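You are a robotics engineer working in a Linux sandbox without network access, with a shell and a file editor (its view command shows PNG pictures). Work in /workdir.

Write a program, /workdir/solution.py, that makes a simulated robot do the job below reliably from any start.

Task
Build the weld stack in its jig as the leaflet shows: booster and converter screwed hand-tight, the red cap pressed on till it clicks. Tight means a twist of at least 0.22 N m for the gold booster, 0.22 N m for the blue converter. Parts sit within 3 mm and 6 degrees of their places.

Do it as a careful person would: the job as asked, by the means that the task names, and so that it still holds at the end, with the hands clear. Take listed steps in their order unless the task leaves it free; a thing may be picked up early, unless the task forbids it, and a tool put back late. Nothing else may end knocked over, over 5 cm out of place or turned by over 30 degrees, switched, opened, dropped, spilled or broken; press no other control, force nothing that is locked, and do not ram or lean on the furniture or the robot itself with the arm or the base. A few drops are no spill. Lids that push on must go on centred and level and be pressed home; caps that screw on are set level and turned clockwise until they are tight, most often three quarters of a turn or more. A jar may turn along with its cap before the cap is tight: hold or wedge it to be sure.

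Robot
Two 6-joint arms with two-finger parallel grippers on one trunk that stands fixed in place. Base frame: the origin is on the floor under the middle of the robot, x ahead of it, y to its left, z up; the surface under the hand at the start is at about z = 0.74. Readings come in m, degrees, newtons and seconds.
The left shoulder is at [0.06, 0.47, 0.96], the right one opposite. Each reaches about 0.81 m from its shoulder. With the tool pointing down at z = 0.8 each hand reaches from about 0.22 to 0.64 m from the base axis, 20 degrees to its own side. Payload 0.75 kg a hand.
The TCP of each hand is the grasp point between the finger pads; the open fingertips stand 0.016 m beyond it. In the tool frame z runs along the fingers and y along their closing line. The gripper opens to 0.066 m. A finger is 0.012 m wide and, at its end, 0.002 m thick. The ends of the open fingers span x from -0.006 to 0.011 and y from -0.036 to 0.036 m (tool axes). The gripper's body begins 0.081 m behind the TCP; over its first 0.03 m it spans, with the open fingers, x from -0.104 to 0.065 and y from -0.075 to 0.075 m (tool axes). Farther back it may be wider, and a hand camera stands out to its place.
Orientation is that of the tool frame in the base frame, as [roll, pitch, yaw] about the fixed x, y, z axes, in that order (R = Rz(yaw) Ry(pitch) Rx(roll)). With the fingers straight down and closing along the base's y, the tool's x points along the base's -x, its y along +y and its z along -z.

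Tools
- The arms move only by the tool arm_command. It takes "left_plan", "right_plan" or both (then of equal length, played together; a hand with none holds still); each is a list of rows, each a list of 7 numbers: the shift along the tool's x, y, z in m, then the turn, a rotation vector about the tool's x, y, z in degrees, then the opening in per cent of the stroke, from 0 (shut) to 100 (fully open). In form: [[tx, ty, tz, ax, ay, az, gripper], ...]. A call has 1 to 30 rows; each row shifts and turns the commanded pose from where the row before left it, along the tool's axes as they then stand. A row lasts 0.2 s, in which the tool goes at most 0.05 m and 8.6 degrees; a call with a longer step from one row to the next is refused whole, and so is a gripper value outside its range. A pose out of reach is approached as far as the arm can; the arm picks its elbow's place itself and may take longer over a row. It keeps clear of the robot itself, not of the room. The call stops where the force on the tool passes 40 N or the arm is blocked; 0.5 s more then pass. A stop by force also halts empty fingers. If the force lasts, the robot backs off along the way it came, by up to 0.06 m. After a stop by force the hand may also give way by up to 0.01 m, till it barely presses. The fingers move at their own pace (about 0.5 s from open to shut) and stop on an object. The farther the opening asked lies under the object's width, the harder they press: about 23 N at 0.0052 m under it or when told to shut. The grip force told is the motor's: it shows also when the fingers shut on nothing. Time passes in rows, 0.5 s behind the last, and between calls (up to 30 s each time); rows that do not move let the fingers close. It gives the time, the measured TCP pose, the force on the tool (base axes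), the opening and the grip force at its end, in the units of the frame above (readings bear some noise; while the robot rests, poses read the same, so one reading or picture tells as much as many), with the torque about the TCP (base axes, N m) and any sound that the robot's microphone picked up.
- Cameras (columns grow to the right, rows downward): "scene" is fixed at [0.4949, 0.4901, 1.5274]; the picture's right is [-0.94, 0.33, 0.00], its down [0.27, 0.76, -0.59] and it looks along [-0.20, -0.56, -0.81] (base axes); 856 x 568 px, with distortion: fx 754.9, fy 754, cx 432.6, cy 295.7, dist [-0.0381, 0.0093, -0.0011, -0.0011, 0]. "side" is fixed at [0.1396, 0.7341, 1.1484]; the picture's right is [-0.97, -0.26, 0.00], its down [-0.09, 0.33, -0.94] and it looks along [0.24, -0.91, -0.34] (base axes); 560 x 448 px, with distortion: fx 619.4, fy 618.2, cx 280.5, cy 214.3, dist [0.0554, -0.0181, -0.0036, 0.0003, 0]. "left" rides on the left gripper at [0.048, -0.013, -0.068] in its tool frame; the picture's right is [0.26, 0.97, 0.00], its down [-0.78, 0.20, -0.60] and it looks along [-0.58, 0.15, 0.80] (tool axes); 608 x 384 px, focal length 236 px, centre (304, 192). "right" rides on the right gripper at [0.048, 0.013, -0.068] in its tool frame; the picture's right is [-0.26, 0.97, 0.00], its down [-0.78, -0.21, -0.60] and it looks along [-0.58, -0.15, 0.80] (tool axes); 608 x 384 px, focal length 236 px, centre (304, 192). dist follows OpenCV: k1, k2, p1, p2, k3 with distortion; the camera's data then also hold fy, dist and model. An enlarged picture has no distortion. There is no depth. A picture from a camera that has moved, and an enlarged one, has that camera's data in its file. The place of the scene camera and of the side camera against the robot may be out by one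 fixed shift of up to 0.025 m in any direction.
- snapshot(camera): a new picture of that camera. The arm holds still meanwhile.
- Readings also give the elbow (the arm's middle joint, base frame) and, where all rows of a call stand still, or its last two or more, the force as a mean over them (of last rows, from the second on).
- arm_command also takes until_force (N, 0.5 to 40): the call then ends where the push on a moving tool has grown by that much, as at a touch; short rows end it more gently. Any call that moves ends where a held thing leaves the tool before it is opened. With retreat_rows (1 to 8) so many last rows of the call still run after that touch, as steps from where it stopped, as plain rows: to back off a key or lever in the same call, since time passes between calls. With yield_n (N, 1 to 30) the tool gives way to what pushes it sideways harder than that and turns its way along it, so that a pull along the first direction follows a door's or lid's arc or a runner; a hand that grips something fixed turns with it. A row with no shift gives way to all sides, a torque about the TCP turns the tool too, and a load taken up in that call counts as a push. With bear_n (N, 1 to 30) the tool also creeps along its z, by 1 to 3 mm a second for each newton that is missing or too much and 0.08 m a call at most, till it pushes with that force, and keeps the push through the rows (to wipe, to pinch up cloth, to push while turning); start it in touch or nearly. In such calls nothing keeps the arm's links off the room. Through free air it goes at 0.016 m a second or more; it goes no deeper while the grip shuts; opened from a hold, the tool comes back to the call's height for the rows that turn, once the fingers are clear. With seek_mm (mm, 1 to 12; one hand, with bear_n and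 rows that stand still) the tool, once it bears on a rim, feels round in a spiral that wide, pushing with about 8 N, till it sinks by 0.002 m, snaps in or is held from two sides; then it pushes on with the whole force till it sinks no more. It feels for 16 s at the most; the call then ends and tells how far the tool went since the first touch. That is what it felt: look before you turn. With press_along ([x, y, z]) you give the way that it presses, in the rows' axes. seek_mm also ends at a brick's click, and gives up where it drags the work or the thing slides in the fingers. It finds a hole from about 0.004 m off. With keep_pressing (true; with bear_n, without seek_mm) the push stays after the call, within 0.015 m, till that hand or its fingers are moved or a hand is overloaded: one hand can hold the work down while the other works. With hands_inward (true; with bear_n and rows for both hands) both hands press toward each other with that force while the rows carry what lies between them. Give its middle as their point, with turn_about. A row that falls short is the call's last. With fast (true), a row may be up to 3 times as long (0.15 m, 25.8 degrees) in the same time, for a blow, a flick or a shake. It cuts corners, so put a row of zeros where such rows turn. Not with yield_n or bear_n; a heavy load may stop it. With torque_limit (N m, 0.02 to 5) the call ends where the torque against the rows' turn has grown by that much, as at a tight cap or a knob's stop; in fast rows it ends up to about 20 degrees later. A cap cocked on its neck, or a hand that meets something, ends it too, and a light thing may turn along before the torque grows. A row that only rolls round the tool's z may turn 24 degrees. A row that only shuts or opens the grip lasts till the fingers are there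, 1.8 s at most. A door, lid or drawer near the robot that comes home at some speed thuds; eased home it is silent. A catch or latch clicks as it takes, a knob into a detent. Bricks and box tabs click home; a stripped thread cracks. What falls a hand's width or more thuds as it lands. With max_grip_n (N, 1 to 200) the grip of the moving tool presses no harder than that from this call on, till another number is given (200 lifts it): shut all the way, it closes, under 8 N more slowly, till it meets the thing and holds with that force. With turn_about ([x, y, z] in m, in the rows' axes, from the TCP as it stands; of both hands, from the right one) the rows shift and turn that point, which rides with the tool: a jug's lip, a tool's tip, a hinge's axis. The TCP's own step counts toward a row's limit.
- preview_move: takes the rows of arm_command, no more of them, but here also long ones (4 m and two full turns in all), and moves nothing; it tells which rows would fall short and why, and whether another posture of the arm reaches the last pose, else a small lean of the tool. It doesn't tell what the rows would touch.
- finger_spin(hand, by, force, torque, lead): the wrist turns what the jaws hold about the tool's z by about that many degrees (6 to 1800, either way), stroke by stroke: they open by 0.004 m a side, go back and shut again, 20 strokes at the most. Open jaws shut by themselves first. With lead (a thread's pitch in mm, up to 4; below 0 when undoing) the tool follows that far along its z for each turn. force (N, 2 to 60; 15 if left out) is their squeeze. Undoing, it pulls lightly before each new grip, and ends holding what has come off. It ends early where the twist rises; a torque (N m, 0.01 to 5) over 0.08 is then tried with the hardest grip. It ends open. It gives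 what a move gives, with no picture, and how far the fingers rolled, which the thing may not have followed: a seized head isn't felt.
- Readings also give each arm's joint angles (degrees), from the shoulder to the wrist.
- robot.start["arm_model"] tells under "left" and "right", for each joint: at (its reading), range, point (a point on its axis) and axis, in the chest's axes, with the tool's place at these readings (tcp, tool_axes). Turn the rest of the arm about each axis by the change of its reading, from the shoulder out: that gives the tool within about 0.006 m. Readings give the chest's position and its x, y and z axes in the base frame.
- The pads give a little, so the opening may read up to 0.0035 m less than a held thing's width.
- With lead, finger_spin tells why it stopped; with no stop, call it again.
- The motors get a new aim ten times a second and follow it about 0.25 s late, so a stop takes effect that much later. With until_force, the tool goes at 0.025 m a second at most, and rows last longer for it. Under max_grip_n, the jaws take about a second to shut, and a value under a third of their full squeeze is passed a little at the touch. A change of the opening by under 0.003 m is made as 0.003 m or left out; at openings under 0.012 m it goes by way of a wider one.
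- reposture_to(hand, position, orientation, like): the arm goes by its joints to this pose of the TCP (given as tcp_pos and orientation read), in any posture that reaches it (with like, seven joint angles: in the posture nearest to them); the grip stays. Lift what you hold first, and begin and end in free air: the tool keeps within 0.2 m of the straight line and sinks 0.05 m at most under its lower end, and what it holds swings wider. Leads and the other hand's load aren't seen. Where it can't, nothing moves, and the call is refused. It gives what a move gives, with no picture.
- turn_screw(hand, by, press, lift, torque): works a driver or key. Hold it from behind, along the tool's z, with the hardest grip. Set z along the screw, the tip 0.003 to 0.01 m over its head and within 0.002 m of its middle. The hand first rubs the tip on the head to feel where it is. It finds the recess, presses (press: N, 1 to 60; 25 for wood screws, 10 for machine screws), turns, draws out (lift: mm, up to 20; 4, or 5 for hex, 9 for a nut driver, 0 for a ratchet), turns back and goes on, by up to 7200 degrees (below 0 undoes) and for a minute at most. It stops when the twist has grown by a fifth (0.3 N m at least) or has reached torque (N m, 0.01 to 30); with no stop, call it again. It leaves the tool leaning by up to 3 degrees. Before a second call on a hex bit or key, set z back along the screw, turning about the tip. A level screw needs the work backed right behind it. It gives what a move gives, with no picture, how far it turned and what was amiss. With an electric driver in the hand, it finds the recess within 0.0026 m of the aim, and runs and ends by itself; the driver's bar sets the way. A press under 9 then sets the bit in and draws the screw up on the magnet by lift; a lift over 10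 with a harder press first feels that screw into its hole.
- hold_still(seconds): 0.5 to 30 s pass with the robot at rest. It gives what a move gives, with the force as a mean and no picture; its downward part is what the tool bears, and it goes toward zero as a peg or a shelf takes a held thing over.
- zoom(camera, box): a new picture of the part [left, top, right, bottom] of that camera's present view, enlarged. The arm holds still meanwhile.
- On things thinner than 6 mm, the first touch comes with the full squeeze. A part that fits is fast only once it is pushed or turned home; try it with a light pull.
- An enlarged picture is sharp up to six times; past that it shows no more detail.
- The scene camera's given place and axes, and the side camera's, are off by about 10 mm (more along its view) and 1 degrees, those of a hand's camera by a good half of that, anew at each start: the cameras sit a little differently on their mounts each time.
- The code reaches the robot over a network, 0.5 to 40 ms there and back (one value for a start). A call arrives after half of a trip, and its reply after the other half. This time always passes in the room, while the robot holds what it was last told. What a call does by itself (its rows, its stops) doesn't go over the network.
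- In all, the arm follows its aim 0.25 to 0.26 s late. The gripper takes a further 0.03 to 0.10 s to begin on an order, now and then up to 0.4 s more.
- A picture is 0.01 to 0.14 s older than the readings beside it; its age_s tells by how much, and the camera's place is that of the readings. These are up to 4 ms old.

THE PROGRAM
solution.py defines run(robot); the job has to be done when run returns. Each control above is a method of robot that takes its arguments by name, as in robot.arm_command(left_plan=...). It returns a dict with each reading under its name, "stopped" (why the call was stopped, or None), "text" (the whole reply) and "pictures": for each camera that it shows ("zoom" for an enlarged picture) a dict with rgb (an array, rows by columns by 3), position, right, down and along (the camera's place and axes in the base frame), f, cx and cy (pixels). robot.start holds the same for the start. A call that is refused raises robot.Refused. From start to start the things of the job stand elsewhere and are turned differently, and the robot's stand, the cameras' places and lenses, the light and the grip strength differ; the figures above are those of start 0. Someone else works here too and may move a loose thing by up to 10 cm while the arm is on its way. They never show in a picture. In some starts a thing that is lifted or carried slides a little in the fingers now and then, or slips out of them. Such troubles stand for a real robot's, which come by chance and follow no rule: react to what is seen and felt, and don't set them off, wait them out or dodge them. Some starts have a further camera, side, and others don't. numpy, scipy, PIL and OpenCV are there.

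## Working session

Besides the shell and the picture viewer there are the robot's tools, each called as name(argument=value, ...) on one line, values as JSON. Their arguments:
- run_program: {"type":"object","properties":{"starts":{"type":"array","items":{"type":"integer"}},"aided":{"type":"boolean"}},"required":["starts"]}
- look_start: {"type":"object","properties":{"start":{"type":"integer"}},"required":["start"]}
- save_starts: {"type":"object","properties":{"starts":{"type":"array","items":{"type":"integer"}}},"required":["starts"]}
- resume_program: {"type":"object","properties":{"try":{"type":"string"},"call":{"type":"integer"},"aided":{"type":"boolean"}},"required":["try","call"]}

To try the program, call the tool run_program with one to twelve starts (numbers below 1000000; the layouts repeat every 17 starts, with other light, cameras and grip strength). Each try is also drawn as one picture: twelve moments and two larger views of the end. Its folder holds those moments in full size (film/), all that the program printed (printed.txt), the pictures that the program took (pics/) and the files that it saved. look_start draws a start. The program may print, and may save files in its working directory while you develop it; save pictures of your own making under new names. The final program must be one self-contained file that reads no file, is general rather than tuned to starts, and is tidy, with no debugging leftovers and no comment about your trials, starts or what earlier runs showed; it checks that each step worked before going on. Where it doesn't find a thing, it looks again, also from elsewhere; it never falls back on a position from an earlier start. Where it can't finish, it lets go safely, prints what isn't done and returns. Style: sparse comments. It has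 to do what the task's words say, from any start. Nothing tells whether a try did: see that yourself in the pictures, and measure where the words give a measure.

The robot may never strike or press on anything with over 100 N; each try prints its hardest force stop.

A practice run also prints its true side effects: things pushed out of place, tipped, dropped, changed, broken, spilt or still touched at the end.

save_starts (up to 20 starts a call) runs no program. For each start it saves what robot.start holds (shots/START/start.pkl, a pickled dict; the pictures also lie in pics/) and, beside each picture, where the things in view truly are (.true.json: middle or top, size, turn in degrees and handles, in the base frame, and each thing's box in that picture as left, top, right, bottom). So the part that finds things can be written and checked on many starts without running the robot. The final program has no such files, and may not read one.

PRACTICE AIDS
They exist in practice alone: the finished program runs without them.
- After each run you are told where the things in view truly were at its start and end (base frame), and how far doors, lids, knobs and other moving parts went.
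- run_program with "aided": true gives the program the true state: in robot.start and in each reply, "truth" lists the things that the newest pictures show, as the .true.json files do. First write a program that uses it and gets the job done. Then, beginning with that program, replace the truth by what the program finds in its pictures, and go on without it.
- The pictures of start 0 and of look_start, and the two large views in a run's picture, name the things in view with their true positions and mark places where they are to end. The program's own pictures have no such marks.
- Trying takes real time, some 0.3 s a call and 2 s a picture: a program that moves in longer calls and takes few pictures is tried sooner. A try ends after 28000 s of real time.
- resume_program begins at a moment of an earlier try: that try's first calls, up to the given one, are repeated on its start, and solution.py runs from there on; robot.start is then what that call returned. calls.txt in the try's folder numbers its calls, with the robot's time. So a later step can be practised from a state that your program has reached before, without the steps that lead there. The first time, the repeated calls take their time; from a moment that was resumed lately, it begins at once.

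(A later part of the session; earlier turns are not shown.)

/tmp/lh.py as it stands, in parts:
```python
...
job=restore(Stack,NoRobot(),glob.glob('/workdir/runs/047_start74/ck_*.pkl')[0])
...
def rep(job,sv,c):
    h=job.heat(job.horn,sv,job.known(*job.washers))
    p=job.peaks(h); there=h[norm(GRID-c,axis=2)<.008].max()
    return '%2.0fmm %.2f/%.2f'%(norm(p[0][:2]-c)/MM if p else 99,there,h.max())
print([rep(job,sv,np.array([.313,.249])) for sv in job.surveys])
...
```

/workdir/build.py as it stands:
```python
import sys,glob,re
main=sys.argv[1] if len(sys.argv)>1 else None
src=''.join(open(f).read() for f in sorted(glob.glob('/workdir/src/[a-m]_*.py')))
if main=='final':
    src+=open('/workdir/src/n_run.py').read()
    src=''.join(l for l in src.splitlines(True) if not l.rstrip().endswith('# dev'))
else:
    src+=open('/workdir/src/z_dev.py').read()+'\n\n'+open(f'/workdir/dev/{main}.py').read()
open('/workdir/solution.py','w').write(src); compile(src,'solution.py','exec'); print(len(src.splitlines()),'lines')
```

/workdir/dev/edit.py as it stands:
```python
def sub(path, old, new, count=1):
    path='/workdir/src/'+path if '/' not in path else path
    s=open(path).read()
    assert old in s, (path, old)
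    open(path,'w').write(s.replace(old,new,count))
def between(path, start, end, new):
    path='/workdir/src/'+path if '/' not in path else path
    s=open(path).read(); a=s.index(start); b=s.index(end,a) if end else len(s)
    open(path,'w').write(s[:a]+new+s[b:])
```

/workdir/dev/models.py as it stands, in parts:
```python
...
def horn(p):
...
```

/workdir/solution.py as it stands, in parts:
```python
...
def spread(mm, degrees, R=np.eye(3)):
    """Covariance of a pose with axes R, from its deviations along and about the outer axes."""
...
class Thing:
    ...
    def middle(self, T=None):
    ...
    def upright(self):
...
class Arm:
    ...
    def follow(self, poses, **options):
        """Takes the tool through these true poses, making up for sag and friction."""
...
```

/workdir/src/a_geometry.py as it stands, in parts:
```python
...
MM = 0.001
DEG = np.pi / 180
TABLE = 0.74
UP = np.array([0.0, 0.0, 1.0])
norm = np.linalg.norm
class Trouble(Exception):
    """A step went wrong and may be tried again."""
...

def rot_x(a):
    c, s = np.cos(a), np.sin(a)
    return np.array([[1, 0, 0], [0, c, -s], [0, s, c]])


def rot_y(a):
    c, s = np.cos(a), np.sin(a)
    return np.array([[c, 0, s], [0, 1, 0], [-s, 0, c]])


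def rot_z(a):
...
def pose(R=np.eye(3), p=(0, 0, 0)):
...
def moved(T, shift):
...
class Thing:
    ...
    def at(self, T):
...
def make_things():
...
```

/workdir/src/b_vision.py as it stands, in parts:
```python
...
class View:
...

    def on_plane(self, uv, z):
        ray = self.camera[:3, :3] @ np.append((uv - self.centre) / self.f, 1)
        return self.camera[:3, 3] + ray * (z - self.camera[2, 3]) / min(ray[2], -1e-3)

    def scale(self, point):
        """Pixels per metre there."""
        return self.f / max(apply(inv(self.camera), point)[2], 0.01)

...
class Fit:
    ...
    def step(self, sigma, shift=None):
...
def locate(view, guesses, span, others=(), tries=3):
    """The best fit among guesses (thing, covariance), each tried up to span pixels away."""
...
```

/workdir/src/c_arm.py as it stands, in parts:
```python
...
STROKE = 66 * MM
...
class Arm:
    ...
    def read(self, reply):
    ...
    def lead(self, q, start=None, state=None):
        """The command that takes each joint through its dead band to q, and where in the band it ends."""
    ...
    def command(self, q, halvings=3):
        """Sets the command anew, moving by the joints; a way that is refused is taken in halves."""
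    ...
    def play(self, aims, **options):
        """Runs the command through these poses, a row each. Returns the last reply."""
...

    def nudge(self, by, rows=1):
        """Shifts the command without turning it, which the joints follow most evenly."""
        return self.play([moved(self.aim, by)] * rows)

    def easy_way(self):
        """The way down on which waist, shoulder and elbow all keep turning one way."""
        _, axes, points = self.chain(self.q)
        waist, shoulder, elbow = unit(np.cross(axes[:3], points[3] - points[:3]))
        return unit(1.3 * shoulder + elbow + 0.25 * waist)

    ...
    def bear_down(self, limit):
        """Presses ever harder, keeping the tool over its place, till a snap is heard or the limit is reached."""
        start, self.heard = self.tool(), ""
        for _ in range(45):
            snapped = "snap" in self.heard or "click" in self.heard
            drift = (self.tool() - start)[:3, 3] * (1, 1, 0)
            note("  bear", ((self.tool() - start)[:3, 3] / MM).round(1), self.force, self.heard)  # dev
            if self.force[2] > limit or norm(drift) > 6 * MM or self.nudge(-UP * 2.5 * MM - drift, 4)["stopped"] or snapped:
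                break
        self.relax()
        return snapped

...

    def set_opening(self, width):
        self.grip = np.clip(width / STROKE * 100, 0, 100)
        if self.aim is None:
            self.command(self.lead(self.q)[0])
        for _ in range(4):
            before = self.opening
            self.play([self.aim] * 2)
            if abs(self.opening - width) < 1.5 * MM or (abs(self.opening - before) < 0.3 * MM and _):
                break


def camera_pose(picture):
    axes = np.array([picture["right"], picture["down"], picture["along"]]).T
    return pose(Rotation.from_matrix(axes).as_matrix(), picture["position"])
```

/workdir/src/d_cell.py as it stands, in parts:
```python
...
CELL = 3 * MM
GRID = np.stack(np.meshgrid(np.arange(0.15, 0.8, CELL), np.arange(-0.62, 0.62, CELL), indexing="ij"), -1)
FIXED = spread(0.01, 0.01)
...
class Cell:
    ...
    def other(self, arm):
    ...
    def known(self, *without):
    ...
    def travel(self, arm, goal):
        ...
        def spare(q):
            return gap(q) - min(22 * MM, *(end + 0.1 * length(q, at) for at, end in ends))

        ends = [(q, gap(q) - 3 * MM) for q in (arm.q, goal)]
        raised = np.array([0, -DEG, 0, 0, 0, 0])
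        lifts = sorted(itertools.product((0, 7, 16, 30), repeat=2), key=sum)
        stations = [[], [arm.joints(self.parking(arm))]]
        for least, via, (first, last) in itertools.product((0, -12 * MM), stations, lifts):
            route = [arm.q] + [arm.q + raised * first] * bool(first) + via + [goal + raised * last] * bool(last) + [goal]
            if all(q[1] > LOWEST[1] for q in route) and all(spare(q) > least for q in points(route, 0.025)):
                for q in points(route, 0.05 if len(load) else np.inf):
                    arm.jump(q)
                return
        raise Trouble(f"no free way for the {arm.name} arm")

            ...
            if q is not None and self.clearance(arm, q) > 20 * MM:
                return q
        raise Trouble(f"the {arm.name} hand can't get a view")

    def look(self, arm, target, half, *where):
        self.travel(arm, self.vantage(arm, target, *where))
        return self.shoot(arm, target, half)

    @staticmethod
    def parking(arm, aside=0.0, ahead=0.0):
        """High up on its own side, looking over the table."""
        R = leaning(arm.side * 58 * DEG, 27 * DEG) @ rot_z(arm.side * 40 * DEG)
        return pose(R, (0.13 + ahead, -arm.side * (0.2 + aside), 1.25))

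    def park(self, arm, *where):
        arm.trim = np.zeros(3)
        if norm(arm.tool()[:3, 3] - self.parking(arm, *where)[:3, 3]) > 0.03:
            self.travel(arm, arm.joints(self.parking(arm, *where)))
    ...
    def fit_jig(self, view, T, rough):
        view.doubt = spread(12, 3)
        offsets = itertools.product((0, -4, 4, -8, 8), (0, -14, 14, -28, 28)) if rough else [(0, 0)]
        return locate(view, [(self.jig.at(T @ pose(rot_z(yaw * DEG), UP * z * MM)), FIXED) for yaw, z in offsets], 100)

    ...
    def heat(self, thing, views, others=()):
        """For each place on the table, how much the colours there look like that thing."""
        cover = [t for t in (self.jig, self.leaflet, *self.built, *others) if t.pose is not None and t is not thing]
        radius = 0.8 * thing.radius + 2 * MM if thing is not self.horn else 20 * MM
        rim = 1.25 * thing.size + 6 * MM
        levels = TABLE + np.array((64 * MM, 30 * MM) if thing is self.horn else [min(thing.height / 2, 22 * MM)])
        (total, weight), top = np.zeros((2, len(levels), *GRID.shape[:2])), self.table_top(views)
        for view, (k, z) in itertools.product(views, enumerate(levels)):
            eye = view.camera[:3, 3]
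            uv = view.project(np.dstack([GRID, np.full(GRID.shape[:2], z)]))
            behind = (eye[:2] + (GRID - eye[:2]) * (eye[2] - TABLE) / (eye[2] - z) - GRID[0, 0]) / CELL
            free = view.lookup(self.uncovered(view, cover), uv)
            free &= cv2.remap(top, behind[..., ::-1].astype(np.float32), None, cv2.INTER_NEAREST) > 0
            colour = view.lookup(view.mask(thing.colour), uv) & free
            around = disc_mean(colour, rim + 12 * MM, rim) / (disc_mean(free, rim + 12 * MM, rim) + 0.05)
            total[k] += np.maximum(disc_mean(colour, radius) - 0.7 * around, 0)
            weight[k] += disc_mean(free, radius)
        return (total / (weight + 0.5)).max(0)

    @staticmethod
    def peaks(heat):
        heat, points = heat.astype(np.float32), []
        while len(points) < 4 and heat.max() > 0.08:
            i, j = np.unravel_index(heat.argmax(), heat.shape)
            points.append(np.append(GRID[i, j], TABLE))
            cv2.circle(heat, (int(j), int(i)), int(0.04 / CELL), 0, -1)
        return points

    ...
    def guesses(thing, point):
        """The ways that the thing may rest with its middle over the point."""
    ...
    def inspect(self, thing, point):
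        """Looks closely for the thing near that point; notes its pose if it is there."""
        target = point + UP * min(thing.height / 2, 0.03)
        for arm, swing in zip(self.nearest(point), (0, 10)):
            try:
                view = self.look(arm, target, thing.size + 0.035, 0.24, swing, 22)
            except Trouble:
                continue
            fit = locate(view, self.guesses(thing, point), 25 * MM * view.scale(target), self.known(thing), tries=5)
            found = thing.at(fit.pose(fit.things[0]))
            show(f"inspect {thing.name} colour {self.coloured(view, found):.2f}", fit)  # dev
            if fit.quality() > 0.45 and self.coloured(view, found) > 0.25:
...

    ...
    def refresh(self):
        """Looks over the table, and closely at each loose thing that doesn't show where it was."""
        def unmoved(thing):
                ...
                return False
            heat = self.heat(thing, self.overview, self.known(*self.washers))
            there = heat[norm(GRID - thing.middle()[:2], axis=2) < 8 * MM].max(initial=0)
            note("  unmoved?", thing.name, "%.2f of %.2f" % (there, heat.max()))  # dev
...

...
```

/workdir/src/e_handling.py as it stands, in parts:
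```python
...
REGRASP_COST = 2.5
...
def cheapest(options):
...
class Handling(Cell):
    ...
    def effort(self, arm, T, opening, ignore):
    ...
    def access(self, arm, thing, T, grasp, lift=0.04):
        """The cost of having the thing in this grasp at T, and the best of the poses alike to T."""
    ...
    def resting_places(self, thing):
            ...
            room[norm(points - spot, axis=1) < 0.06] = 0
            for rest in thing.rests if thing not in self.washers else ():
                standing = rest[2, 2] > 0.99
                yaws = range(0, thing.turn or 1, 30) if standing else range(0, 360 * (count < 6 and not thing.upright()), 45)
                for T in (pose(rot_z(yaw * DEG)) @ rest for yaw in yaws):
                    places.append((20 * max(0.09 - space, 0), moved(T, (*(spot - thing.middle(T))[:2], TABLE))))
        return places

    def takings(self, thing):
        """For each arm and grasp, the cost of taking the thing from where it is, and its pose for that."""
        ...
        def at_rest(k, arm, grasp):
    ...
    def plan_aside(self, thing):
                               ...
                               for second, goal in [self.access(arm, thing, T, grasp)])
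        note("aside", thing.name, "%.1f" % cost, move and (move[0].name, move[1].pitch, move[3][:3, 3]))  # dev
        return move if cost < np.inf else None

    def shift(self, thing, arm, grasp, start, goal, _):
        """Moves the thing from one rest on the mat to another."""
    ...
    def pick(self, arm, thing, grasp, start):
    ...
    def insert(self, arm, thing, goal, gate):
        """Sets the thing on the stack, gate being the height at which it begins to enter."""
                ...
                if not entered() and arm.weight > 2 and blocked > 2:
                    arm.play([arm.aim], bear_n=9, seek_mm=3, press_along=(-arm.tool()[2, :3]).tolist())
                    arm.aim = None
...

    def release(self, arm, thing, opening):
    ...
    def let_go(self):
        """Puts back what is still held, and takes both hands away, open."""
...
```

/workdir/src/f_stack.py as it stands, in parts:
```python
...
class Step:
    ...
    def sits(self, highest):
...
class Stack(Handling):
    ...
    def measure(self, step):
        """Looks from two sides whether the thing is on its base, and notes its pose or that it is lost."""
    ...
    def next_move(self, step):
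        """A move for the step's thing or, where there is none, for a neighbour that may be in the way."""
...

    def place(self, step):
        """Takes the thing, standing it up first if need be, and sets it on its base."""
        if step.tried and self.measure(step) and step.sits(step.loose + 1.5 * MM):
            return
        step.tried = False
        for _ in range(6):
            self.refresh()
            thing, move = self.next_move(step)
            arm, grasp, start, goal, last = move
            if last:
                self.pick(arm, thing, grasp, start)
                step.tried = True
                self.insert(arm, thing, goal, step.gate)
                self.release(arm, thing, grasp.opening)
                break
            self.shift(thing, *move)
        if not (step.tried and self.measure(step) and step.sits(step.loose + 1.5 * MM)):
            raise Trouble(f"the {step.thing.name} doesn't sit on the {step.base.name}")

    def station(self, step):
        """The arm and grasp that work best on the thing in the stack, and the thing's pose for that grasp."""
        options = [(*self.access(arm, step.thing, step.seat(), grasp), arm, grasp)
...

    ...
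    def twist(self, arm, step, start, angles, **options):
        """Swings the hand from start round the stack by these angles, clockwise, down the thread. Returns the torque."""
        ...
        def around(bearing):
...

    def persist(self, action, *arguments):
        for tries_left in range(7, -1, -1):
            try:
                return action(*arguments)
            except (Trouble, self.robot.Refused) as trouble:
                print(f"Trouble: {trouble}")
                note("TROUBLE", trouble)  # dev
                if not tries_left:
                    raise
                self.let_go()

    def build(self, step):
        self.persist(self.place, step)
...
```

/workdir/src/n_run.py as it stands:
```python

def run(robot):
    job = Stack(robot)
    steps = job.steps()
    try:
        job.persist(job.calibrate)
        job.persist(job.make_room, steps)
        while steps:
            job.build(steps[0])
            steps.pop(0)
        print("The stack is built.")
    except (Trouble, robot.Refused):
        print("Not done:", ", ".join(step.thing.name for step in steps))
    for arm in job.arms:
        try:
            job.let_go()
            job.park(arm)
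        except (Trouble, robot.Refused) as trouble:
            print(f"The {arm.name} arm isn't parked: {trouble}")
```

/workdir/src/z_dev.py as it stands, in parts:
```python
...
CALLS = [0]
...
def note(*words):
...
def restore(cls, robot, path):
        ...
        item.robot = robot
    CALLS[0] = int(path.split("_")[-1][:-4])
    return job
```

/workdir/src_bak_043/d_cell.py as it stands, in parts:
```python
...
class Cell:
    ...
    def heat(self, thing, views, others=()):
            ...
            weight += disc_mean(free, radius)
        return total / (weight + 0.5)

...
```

```bash
cd /workdir && python3 - <<'E'
exec(open('dev/edit.py').read())
sub('d_cell.py','''"""For each place on the table, how much the colours there look like that thing."""''','''"""For each place on the table, how much the colours there look like that thing (the horn: standing, lying)."""''')
sub('d_cell.py','return (total / (weight + 0.5)).max(0)','return total / (weight + 0.5)')
between('d_cell.py','    def peaks(heat):','    @staticmethod\n    def guesses','''    def peaks(heats):
        points = []
        for _, heat in itertools.product(range(4), list(heats.astype(np.float32))):
            if heat.max() > 0.08:
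                i, j = np.unravel_index(heat.argmax(), heat.shape)
                points.append(np.append(GRID[i, j], TABLE))
                cv2.circle(heat, (int(j), int(i)), int(0.04 / CELL), 0, -1)
        return points

''')
sub('d_cell.py','heat = self.heat(thing, self.overview, self.known(*self.washers))\n            there','heat = self.heat(thing, self.overview, self.known(*self.washers)).max(0)\n            there')
sub('d_cell.py','fit = locate(view, self.guesses(thing, point), 25 * MM * view.scale(target), self.known(thing), tries=5)','fit = locate(view, self.guesses(thing, point), 30 * MM * view.scale(target), self.known(thing), tries=6)')
sub('z_dev.py','''    CALLS[0] = int(path''','''    job.horn.rests = make_things()[1].rests
    CALLS[0] = int(path''')
E
sed -i 's/p=job.peaks(h); there=h\[/p=job.peaks(h); h=h.max(0); there=h[/; s/%2.0fmm %.2f/%2.0f,%2.0fmm %.2f/; s/if p else 99,/if p else 99,norm(p[1][:2]-c)\/MM,/' /tmp/lh.py; python3 /tmp/lh.py | head -14
sed -i 's#^RESUME=.*#RESUME="/workdir/runs/045_start74/ck_75.pkl"#' dev/full.py; python3 build.py full; sed -i 's#^RESUME=.*#RESUME=None#' dev/full.py
```

```text
['43,24mm 0.75/0.77', '20, 5mm 0.80/0.80', '50, 4mm 0.84/0.84', '27, 9mm 0.80/0.81']
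0.63 0.75 [0.3196 0.246  0.7606] [-0.9366 -0.2811  0.2092] 0.6s
0.64 0.77 [0.3196 0.246  0.7606] [-0.9369 -0.2803  0.2088] 0.6s
0.35 0.63 [0.3065 0.2391 0.7605] [ 0.7592 -0.6175  0.2056] 0.4s
0.73 0.75 [0.3202 0.2482 0.7605] [-0.9343 -0.2899  0.2076] 0.6s
0.73 0.75 [0.3202 0.2482 0.7605] [-0.9343 -0.2899  0.2076] 0.6s
0.36 0.04 [0.2747 0.2964 0.7606] [-0.887   0.4125  0.2075] 0.6s
17 [' 5,17mm 0.80/0.80', '158,174mm 0.00/0.37', '13,18mm 0.73/0.73']
18 ['14,27mm 0.80/0.81', '14,23mm 0.81/0.82', '16,19mm 0.78/0.78']
19 [' 4,17mm 0.83/0.83', ' 4,11mm 0.84/0.84', ' 4,21mm 0.77/0.77']
20 ['17,19mm 0.51/0.55', '16,13mm 0.49/0.53', '11,19mm 0.53/0.58']
21 [' 7,19mm 0.85/0.85', '14,36mm 0.67/0.67', ' 6,36mm 0.73/0.73']
22 ['11,10mm 0.86/0.86', '14,20mm 0.66/0.67', ' 5,27mm 0.67/0.67']
23 [' 6,27mm 0.84/0.84', '16,23mm 0.82/0.82', ' 6,19mm 0.80/0.80']
1889 lines
```

resume_program(try="045_start74", call=187, aided=true)

```text
start 74: the program ran to its end; ended at 2038 s after 1568 calls; force stops 0; side effects: none; picture: runs/048_start74/film.png
truly, at the start (base frame, m): silver horn middle [0.417, 0.245, 0.778], turned 98.0 degrees; copper washer middle [0.536, 0.244, 0.756], turned -88.0 degrees; black mounting ring middle [0.341, 0.138, 0.747], turned 149.0 degrees; copper washer middle [0.538, 0.186, 0.756], turned -88.0 degrees; gold booster middle [0.54, 0.005, 0.761], turned 23.0 degrees; blue converter middle [0.323, -0.061, 0.761], turned 42.0 degrees; red dust cap middle [0.536, -0.309, 0.748], turned 108.0 degrees; washer holder middle [0.537, 0.215, 0.749], turned -88.0 degrees; leaflet middle [0.704, -0.027, 0.873], turned -87.0 degrees
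truly, at the end (base frame, m): silver horn middle [0.465, -0.01, 0.788], turned -91.0 degrees; copper washer middle [0.466, -0.01, 0.815], turned -89.0 degrees; black mounting ring middle [0.465, -0.01, 0.856], turned -142.0 degrees; copper washer middle [0.465, -0.01, 0.88], turned -91.0 degrees; gold booster middle [0.465, -0.01, 0.854], turned -120.0 degrees; blue converter middle [0.465, -0.01, 0.918], turned -179.0 degrees; red dust cap middle [0.465, -0.01, 0.953], turned -177.0 degrees
Trouble: the left arm was stopped: stopped (left hand): the held thing left the tool; the commanded pose is now the measured one
RESULT built
cpu 53 wall 1788
```

```bash
cd /workdir && grep -E "plan|aside|TROUBLE|in hand" runs/048_start74/log.txt | cut -c1-150 | head -20; python3 dev/trb.py 048 74
```

```text
[125 254s] plan horn cost 5.0 take 0.4 left 80 90 False [0.2794 0.3186 0.7526] [ 0.6919 -0.6919  0.2062]
[153 294s] TROUBLE the left arm was stopped: stopped (left hand): the held thing left the tool; the commanded pose is now the measured one
[181 328s] plan horn cost 5.0 take 0.3 left 80 90 False [0.2794 0.3186 0.7526] [ 0.6919 -0.6919  0.2062]
[218 375s] in hand moved [ 0.7 -0.9 -0.8  0.2 -4.8  0.8]
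[245 408s] plan horn cost 2.1 take 0.1 left 39 90 True [ 0.4697 -0.0131  0.7497] [0. 0. 1.]
[301 462s] in hand moved [-0.   0.1  0.1  0.4  0.   0.2]
[361 528s] plan first washer cost 0.8 take 0.3 left 25 0 True [ 0.4692 -0.0128  0.8137] [0. 0. 1.]
[412 579s] in hand moved [-0.5  1.1  0.7  0.5 -0.1 -0.2]
[435 599s] in hand moved [-0.   0.   0.1 -0.  -0.1  0. ]
[484 654s] plan booster cost 4.0 take 1.1 right 68 0 False [ 0.51 -0.2   0.74] [0. 0. 1.]
[546 716s] in hand moved [-0.1 -0.6  0.2 -0.   0.4  0. ]
[576 752s] plan booster cost 0.3 take 0.2 right 25 0 True [ 0.4692 -0.0128  0.8156] [0. 0. 1.]
[621 798s] in hand moved [-0.1  0.6  0.8  0.3  0.  -0.1]
[863 1127s] plan ring cost 2.0 take 1.8 left 25 0 True [ 0.4692 -0.0128  0.8483] [0. 0. 1.]
[917 1182s] in hand moved [ 0.3  1.7  0.1 -0.2 -0.9  0.1]
[981 1253s] plan second washer cost 0.5 take 0.4 left 25 0 True [ 0.4692 -0.0128  0.8795] [0. 0. 1.]
[1032 1304s] in hand moved [-0.8 -0.1  0.9  0.1 -0.6 -0.1]
[1065 1336s] in hand moved [-0.2  0.   0.4  0.  -0.4 -0. ]
[1112 1386s] plan converter cost 4.0 take 0.0 right -80 0 False [ 0.354  -0.345   0.7607] [0. 1. 0.]
[1157 1435s] in hand moved [-0.2 -0.5 -0.2 -0.1  0.1 -0.3]
--- 74 1
[125 254s] plan horn cost 5.0 take 0.4 left 80 90 False [0.2794 0.3186 0.7526] [ 0.6919 -0.6919  0.2062]
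[129 265s] before horn | horn 0.76
[129 265s]   moved by [-0.9672 -0.5461 -1.1979] colour 0.9701492537313433
[148 288s] short 0.1 miss [-1.4 -2.5 -0.   0.3  0.3 -0.1]
[151 290s]   opening 55.8 for 56.0
[152 293s]   opening 56.5 for 56.0
[153 294s] TROUBLE the left arm was stopped: stopped (left hand): the held thing left the tool; the commanded pose is now the measured one
    [76] (0.313 0.249 0.76) 107.0 78 [150] (0.313 0.251 0.761) 106.0 78 [152] (0.312 0.252 0.771) 109.0 59 [153] (0.304 0.249 0.76) 110.0 78
```

```bash
cd /workdir && grep -h -A1 "twists" runs/045_start*/log.txt | grep twists | sed -E 's/.*twists//' | python3 -c "
import sys,re
for l in sys.stdin:
    v=[float(x) for x in re.findall(r'-?\d\.\d*',l)]
    print(len(v)-1,'deg  last',v[-5:-1],'idle',v[-1])
"; grep -h measured runs/045_start*/log.txt | awk '{print}' | wc -l; grep -h -B1 -E "CHECKPOINT (booster|converter|cap) fast" runs/045_start*/log.txt | grep measured | sed -E 's/.*measured//' | tr '\n' ';'
```

```text
24 deg  last [0.39, 0.42, 0.49, 0.44] idle 0.11
7 deg  last [0.39, 0.42, 0.47, 0.42] idle 0.1
12 deg  last [0.41, 0.38, 0.43, 0.47] idle 0.1
11 deg  last [0.4, 0.38, 0.42, 0.45] idle 0.1
19 deg  last [0.39, 0.41, 0.45, 0.45] idle 0.06
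18 deg  last [0.41, 0.4, 0.42, 0.47] idle 0.06
32 deg  last [0.33, 0.23, 0.26, 0.24] idle 0.19
19 deg  last [0.48, 0.39, 0.45, 0.5] idle 0.09
6 deg  last [0.28, 0.4, 0.55, 0.5] idle 0.08
16 deg  last [0.46, 0.34, 0.43, 0.46] idle 0.1
4 deg  last [0.02, 0.21, 0.44, 0.52] idle 0.07
7 deg  last [0.39, 0.35, 0.46, 0.47] idle 0.09
5 deg  last [0.05, 0.18, 0.47, 0.5] idle 0.09
14 deg  last [0.38, 0.35, 0.42, 0.47] idle 0.08
8 deg  last [0.43, 0.4, 0.45, 0.44] idle 0.06
14 deg  last [0.36, 0.39, 0.45, 0.42] idle 0.08
21 deg  last [0.41, 0.42, 0.43, 0.43] idle 0.05
25 deg  last [0.32, 0.37, 0.43, 0.44] idle 0.06
12 deg  last [0.36, 0.39, 0.42, 0.45] idle 0.05
18 deg  last [0.4, 0.25, 0.46, 0.47] idle 0.07
23 deg  last [0.29, 0.42, 0.43, 0.47] idle 0.06
14 deg  last [0.34, 0.34, 0.45, 0.44] idle 0.08
133
 [-0.29 -0.13 -0.23] lean 0.2; [-0.35 -0.07  0.55] lean 0.3; [ 0.13  0.1  -0.21] lean 1.0; [ 0.02 -0.2  -0.37] lean 0.2; [-0.23 -0.14  0.47] lean 0.1; [ 0.16  0.09 -0.17] lean 1.1; [-0.03  0.01 -0.02] lean 0.3; [-0.09  0.01  0.39] lean 0.2; [ 0.13 -0.   -0.13] lean 1.0; [-0.07  0.06 -0.24] lean 0.1; [ 0.22 -0.44  0.3 ] lean 0.2; [ 0.13  0.03 -0.19] lean 0.9; [-0.11  0.02 -0.29] lean 0.1; [-0.16 -0.    0.59] lean 0.1; [ 0.07 -0.21 -0.2 ] lean 1.1; [-0.21 -0.18 -0.11] lean 0.2; [0.14 0.01 0.55] lean 0.3; [ 0.11  0.1  -0.16] lean 1.0; [-0.09 -0.09 -0.15] lean 0.1; [-0.28 -0.06  0.5 ] lean 0.1; [ 0.17  0.09 -0.21] lean 1.0; [-0.42  0.25 -0.4 ] lean 0.2; [-0.19 -0.05  0.45] lean 0.2; [ 0.14  0.03 -0.15] lean 1.1; [-0.26  0.04 -0.29] lean 0.3; [ 0.09 -0.    0.41] lean 0.3; [ 0.14  0.01 -0.18] lean 0.9; [-0.21 -0.33  0.17] lean 0.2; [-0.34 -0.07  0.42] lean 0.1; [ 0.15  0.07 -0.13] lean 1.2; [ 0.04  0.06 -0.39] lean 0.0; [-0.25 -0.01  0.35] lean 0.0; [ 0.14  0.15 -0.21] lean 1.1;
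```

```bash
cd /workdir && f=$(grep -l "idle 0.19" runs/045_start*/log.txt); echo $f; grep -B12 -A8 "idle 0.19" $f | cut -c1-260;  grep -B1 -E "twists" $(dirname $f)/log.txt | cut -c1-300 | head
```

```text
dirname: missing operand
Try 'dirname --help' for more information.
grep: /log.txt: No such file or directory
```

```bash
cd /workdir && grep -h -A1 "twists" runs/045_start*/log.txt | grep -B1 -E "^ +[0-9]" | cut -c1-260; grep -l -E "^ +0\.[0-9]" runs/045_start*/log.txt
```

```text
[753 869s] twists [-0.02  0.18  0.35  0.33  0.35  0.29  0.31  0.29  0.29  0.23  0.27  0.22  0.18  0.21  0.17  0.16  0.18  0.21  0.27  0.25  0.25  0.34  0.38  0.37  0.42  0.42  0.34  0.4   0.33  0.23  0.26  0.24  0.19
  0.23  0.2   0.19  0.23  0.16 -0.01  0.07  0.11  0.16  0.22  0.23  0.26] idle 0.09
runs/045_start71/log.txt
```

```bash
cd /workdir && cp -r src src_bak_048 && python3 - <<'E'
exec(open('dev/edit.py').read())
between('c_arm.py','    def nudge(self','    def easy_way','''    def nudge(self, by, rows=1, **options):
        """Shifts the command without turning it, which the joints follow most evenly."""
        if self.aim is None:
            raise Trouble(f"the {self.name} arm was stopped")
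        return self.play([moved(self.aim, by)] * rows, **options)

''')
between('c_arm.py','    def set_opening(self','\n\ndef camera_pose','''    def set_opening(self, width):
        self.grip = np.clip(width / STROKE * 100, 0, 100)
        for again in range(4):
            if self.aim is None:
                self.command(self.lead(self.q)[0])
            before = self.opening
            self.nudge(0, 2)
            if abs(self.opening - width) < 1.5 * MM or (again and abs(self.opening - before) < 0.3 * MM):
                break
''')
sub('e_handling.py','arm.play([arm.aim], bear_n=9,','arm.nudge(0, bear_n=9,')
between('f_stack.py','    def place(self, step):','    def station','''    def place(self, step):
        """Takes the thing, standing it up first if need be, and sets it on its base."""
        on_stack = step.tried and self.measure(step)
        if on_stack and step.sits(step.loose + 1.5 * MM):
            return
        step.tried = on_stack
        for _ in range(6):
            if not step.tried:
                self.refresh()
            thing, move = self.next_move(step)
            arm, grasp, start, goal, step.tried = move
            if step.tried:
                self.pick(arm, thing, grasp, start)
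                self.insert(arm, thing, goal, step.gate)
                self.release(arm, thing, grasp.opening)
                break
            self.shift(thing, *move)
        if not (step.tried and self.measure(step) and step.sits(step.loose + 1.5 * MM)):
            raise Trouble(f"the {step.thing.name} doesn't sit on the {step.base.name}")

''')
between('f_stack.py','    def persist(self','    def build','''    def persist(self, action, *arguments):
        for again in range(8):
            try:
                if again:
                    self.let_go()
                return action(*arguments)
            except (Trouble, self.robot.Refused, ValueError, cv2.error) as trouble:
                print(f"Trouble: {trouble}")
                note("TROUBLE", trouble)  # dev
        raise Trouble("too many tries")

''')
s=open('src/f_stack.py').read()
s+='''
    def withdraw(self):
        self.let_go()
        for arm in self.arms:
            self.park(arm)
'''
open('src/f_stack.py','w').write(s)
open('src/n_run.py','w').write('''

def run(robot):
    job = Stack(robot)
    steps = job.steps()
    try:
        job.persist(job.calibrate)
        job.persist(job.make_room, steps)
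        while steps:
            job.build(steps[0])
            steps.pop(0)
        print("The stack is built.")
    except Trouble:
        print("Not done:", ", ".join(step.thing.name for step in steps))
    try:
        job.persist(job.withdraw)
    except Trouble:
        print("Not done: parking the arms")
''')
E
grep -n "tried" src/*.py
```

```text
src/a_geometry.py:26:    """A step went wrong and may be tried again."""
src/b_vision.py:203:    """The best fit among guesses (thing, covariance), each tried up to span pixels away."""
src/f_stack.py:16:        self.tried = False
src/f_stack.py:97:        on_stack = step.tried and self.measure(step)
src/f_stack.py:100:        step.tried = on_stack
src/f_stack.py:102:            if not step.tried:
src/f_stack.py:105:            arm, grasp, start, goal, step.tried = move
src/f_stack.py:106:            if step.tried:
src/f_stack.py:112:        if not (step.tried and self.measure(step) and step.sits(step.loose + 1.5 * MM)):
```

```bash
cd /workdir && python3 - <<'E'
exec(open('dev/edit.py').read())
sub('f_stack.py','''        step.tried = on_stack
        for _ in range(6):
            if not step.tried:
                self.refresh()
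            thing, move = self.next_move(step)
            arm, grasp, start, goal, step.tried = move
            if step.tried:
                self.pick(arm, thing, grasp, start)
''','''        for again in range(6):
            if again or not on_stack:
                step.tried = False
                self.refresh()
            thing, move = self.next_move(step)
            arm, grasp, start, goal, last = move
            if last:
                self.pick(arm, thing, grasp, start)
                step.tried = True
''')
E
python3 build.py final && grep -n -E "note\(|show\(|# dev|rgb\b" solution.py; python3 -m pyflakes solution.py 2>&1 | head; for n in $(grep -oE "def [a-z_]+" solution.py | cut -c5- | sort -u); do c=$(grep -cE "\b$n\b" solution.py); [ $c -lt 2 ] && echo unused $n; done; awk 'length>120' solution.py | wc -l;  awk 'length>120{print FILENAME": "FNR": "length}' src/[a-n]*.py | while read f l n; do sed -n "${l%:}p" ${f%:} | grep -q "# dev" || echo $f $l $n; done
```

```text
1758 lines
314:        rgb = np.ascontiguousarray(picture["rgb"], np.uint8)
320:            rgb = cv2.undistort(rgb, lens, np.array(picture["dist"], float), None, ideal)
321:        self.image = cv2.GaussianBlur(rgb.astype(np.float32), (0, 0), 0.8)
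322:        self.size = np.array(rgb.shape[1::-1])
561:        self.lens = picture["f"], np.array([picture["cx"], picture["cy"]]), np.array(picture["rgb"].shape[1::-1])
python3.13: No module named pyflakes
unused on_plane
unused rot_x
unused run
15
src/c_arm.py: 260: 124
src/d_cell.py: 106: 121
src/d_cell.py: 184: 123
src/d_cell.py: 376: 131
src/d_cell.py: 391: 121
src/e_handling.py: 89: 125
src/e_handling.py: 112: 126
src/e_handling.py: 116: 122
src/e_handling.py: 134: 121
src/f_stack.py: 50: 122
src/f_stack.py: 89: 143
src/f_stack.py: 130: 122
src/f_stack.py: 140: 121
src/f_stack.py: 147: 125
src/f_stack.py: 189: 124
```

```bash
cd /workdir && python3 - <<'E'
exec(open('dev/edit.py').read())
between('a_geometry.py','def rot_x(a):','def rot_y(a):','')
between('b_vision.py','    def on_plane(','    def scale(','')
sub('c_arm.py','''            if self.force[2] > limit or norm(drift) > 6 * MM or self.nudge(-UP * 2.5 * MM - drift, 4)["stopped"] or snapped:
                break''','''            if self.force[2] > limit or norm(drift) > 6 * MM:
                break
            if self.nudge(-UP * 2.5 * MM - drift, 4)["stopped"] or snapped:
                break''')
sub('d_cell.py','''            route = [arm.q] + [arm.q + raised * first] * bool(first) + via + [goal + raised * last] * bool(last) + [goal]
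''','''            up, over = [arm.q + raised * first] * bool(first), [goal + raised * last] * bool(last)
            route = [arm.q, *up, *via, *over, goal]
''')
sub('d_cell.py','''        return locate(view, [(self.jig.at(T @ pose(rot_z(yaw * DEG), UP * z * MM)), FIXED) for yaw, z in offsets], 100)''','''        guesses = [(self.jig.at(T @ pose(rot_z(yaw * DEG), UP * z * MM)), FIXED) for yaw, z in offsets]
        return locate(view, guesses, 100)''')
E
for x in d_cell.py:184 d_cell.py:185 d_cell.py:377 d_cell.py:378 d_cell.py:392 d_cell.py:393; do sed -n "${x#*:}p" src/${x%:*}; done; awk 'length>120 && !/# dev$/{print FILENAME":"FNR":"$0}' src/[a-n]*.py
```

```text
        light = view.image.max(2)
        dark = cv2.morphologyEx((light < 1.7 * np.percentile(light, 10)).astype(np.uint8), cv2.MORPH_OPEN, np.ones((5, 5)))
                self.survey(*where)
            if any(self.inspect(thing, point) for point in self.peaks(self.heat(thing, self.overview, self.known(*self.washers)))):
        for span in ((0.16, 0.3, 0.15), (0.02, 0.04, 0.06), (0.006, 0.012, 0.02)):
            tries = best + np.array(list(itertools.product(*(np.linspace(-s, s, n) for s, n in zip(span, (25, 21, 7))))))
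src/d_cell.py:185:        dark = cv2.morphologyEx((light < 1.7 * np.percentile(light, 10)).astype(np.uint8), cv2.MORPH_OPEN, np.ones((5, 5)))
src/d_cell.py:378:            if any(self.inspect(thing, point) for point in self.peaks(self.heat(thing, self.overview, self.known(*self.washers)))):
src/d_cell.py:393:            tries = best + np.array(list(itertools.product(*(np.linspace(-s, s, n) for s, n in zip(span, (25, 21, 7))))))
src/e_handling.py:89:                yaws = range(0, thing.turn or 1, 30) if standing else range(0, 360 * (count < 6 and not thing.upright()), 45)
src/e_handling.py:112:            cost, hold = cheapest((taking[hold][0] + way[0] + 0.3 * bool(hold[1].spin), hold) for hold, way in onward.items())
src/e_handling.py:116:            ahead = [(min((at_rest(k, *hold)[0] + rest for hold, rest in ways), default=np.inf) + extra + REGRASP_COST, k)
src/e_handling.py:134:        cost, *move = cheapest((first + second + extra + REGRASP_COST * (T[2, 2] < 0.99), arm, grasp, start, goal, False)
src/f_stack.py:50:        guesses = [(thing.at(moved(seat, UP * rise)), spread((1, 1, 2), 1.5)) for rise in np.arange(0, step.gate, 3 * MM)]
src/f_stack.py:89:        gaps = {other: norm(other.middle() - thing.middle()) for other in self.known(thing, self.jig, self.holder, *self.washers, *self.built)}
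src/f_stack.py:130:            return max(self.effort(arm, T @ pose(p=-UP * back), grasp.opening, self.built) for back in (0, 0.055)) < limit
src/f_stack.py:140:        """Swings the hand from start round the stack by these angles, clockwise, down the thread. Returns the torque."""
src/f_stack.py:147:        """Turns on degree by degree, till the twist is well over tight or the fingers have slid round. Returns the twist."""
src/f_stack.py:189:            arm.follow([around(b) for b in np.linspace(bearings[0] - turned, bearings[0], 2 + int(turned / (6 * DEG)))[1:]])
```

```bash
cd /workdir && python3 - <<'E'
exec(open('dev/edit.py').read())
sub('d_cell.py','''        dark = cv2.morphologyEx((light < 1.7 * np.percentile(light, 10)).astype(np.uint8), cv2.MORPH_OPEN, np.ones((5, 5)))
''','''        dark = (light < 1.7 * np.percentile(light, 10)).astype(np.uint8)
        dark = cv2.morphologyEx(dark, cv2.MORPH_OPEN, np.ones((5, 5)))
''')
sub('d_cell.py','''            if any(self.inspect(thing, point) for point in self.peaks(self.heat(thing, self.overview, self.known(*self.washers)))):
''','''            points = self.peaks(self.heat(thing, self.overview, self.known(*self.washers)))
            if any(self.inspect(thing, point) for point in points):
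''')
sub('d_cell.py','''            tries = best + np.array(list(itertools.product(*(np.linspace(-s, s, n) for s, n in zip(span, (25, 21, 7))))))
''','''            ranges = [np.linspace(-half, half, count) for half, count in zip(span, (25, 21, 7))]
            tries = best + np.array(list(itertools.product(*ranges)))
''')
between('e_handling.py','''            for rest in thing.rests if thing not in self.washers else ():''','''        return places''','''            for rest in thing.rests if thing not in self.washers else ():
                if rest[2, 2] > 0.99:
                    yaws = range(0, thing.turn or 1, 30)
                else:
                    yaws = range(0, 360, 45) if count < 6 and not thing.upright() else ()
                for T in (pose(rot_z(yaw * DEG)) @ rest for yaw in yaws):
                    places.append((20 * max(0.09 - space, 0), moved(T, (*(spot - thing.middle(T))[:2], TABLE))))
''')
sub('e_handling.py','''            cost, hold = cheapest((taking[hold][0] + way[0] + 0.3 * bool(hold[1].spin), hold) for hold, way in onward.items())
''','''            cost, hold = cheapest((taking[hold][0] + way[0] + 0.3 * bool(hold[1].spin), hold)
                                  for hold, way in onward.items())
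''')
sub('e_handling.py','''            ahead = [(min((at_rest(k, *hold)[0] + rest for hold, rest in ways), default=np.inf) + extra + REGRASP_COST, k)
                     for k, (extra, _) in places.items()]
''','''            ahead = [(min((at_rest(k, *hold)[0] + rest for hold, rest in ways), default=np.inf)
                      + extra + REGRASP_COST, k) for k, (extra, _) in places.items()]
''')
between('e_handling.py','''        cost, *move = cheapest((first + second''','''        note("aside"''','''        cost, *move = cheapest(
            (first + second + extra + REGRASP_COST * (T[2, 2] < 0.99), arm, grasp, start, goal, False)
            for (arm, grasp), (first, start) in taking if first < np.inf
            for extra, T in places if norm(thing.middle(T) - thing.middle()) > 0.08
            for second, goal in [self.access(arm, thing, T, grasp)])
''')
sub('f_stack.py','''        guesses = [(thing.at(moved(seat, UP * rise)), spread((1, 1, 2), 1.5)) for rise in np.arange(0, step.gate, 3 * MM)]
''','''        guesses = [(thing.at(moved(seat, UP * rise)), spread((1, 1, 2), 1.5))
                   for rise in np.arange(0, step.gate, 3 * MM)]
''')
sub('f_stack.py','''        gaps = {other: norm(other.middle() - thing.middle()) for other in self.known(thing, self.jig, self.holder, *self.washers, *self.built)}
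''','''        loose = self.known(thing, self.jig, self.holder, *self.washers, *self.built)
        gaps = {other: norm(other.middle() - thing.middle()) for other in loose}
''')
sub('f_stack.py','''            return max(self.effort(arm, T @ pose(p=-UP * back), grasp.opening, self.built) for back in (0, 0.055)) < limit
''','''            return all(self.effort(arm, T @ pose(p=-UP * back), grasp.opening, self.built) < limit
                       for back in (0, 0.055))
''')
sub('f_stack.py','''"""Swings the hand from start round the stack by these angles, clockwise, down the thread. Returns the torque."""''','''"""Swings the hand clockwise round the stack by these angles, down the thread. Returns the torque."""''')
sub('f_stack.py','''"""Turns on degree by degree, till the twist is well over tight or the fingers have slid round. Returns the twist."""''','''"""Turns on by degrees, till it is well over tight or the fingers have slid round. Returns the twist."""''')
sub('f_stack.py','''            arm.follow([around(b) for b in np.linspace(bearings[0] - turned, bearings[0], 2 + int(turned / (6 * DEG)))[1:]])
''','''            back = np.linspace(bearings[0] - turned, bearings[0], 2 + int(turned / (6 * DEG)))
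            arm.follow([around(bearing) for bearing in back[1:]])
''')
E
python3 build.py final; awk 'length>120' solution.py | wc -l; python3 dev/ev_plan.py 3 0.08 17 18 19 2>&1 | cut -c1-330
```

```text
1764 lines
0
17 horn l32(0.5,1.1)|firs l32(2.2,0.3)|boos r68(1.2,0.2) r25(0.2,0.1) [r32 90]|ring l25(1.8,0.2)|seco l25(1.1,0.1)|conv r92(0.1,0.1) r46(0.6,0.3) [r32 90]|cap r25(1.4,0.1) [r25] 6s
18 horn l46(0.8,2.6)|firs l32(0.8,0.9)|boos r68(1.9,0.2) r32(0.4,0.1) [r32 90]|ring r25(1.7,0.4)|seco l32(0.7,0.4)|conv l-92(1.9,0.2) l46(0.8,0.2) [r32 90]|cap r32(1.7,0.0) [r32] 6s
19 horn l0(0.1,0.0) r39s(3.6,0.7)|firs r25(1.7,0.1)|boos l116(0.0,0.5) l68(0.3,0.3) r25(0.5,0.0) [r18 90]|ring r18(1.5,0.0)|seco l46(2.0,1.1)|conv r46(1.4,0.5) [r18 90]|cap r18(1.0,0.0) [r18] 9s
```

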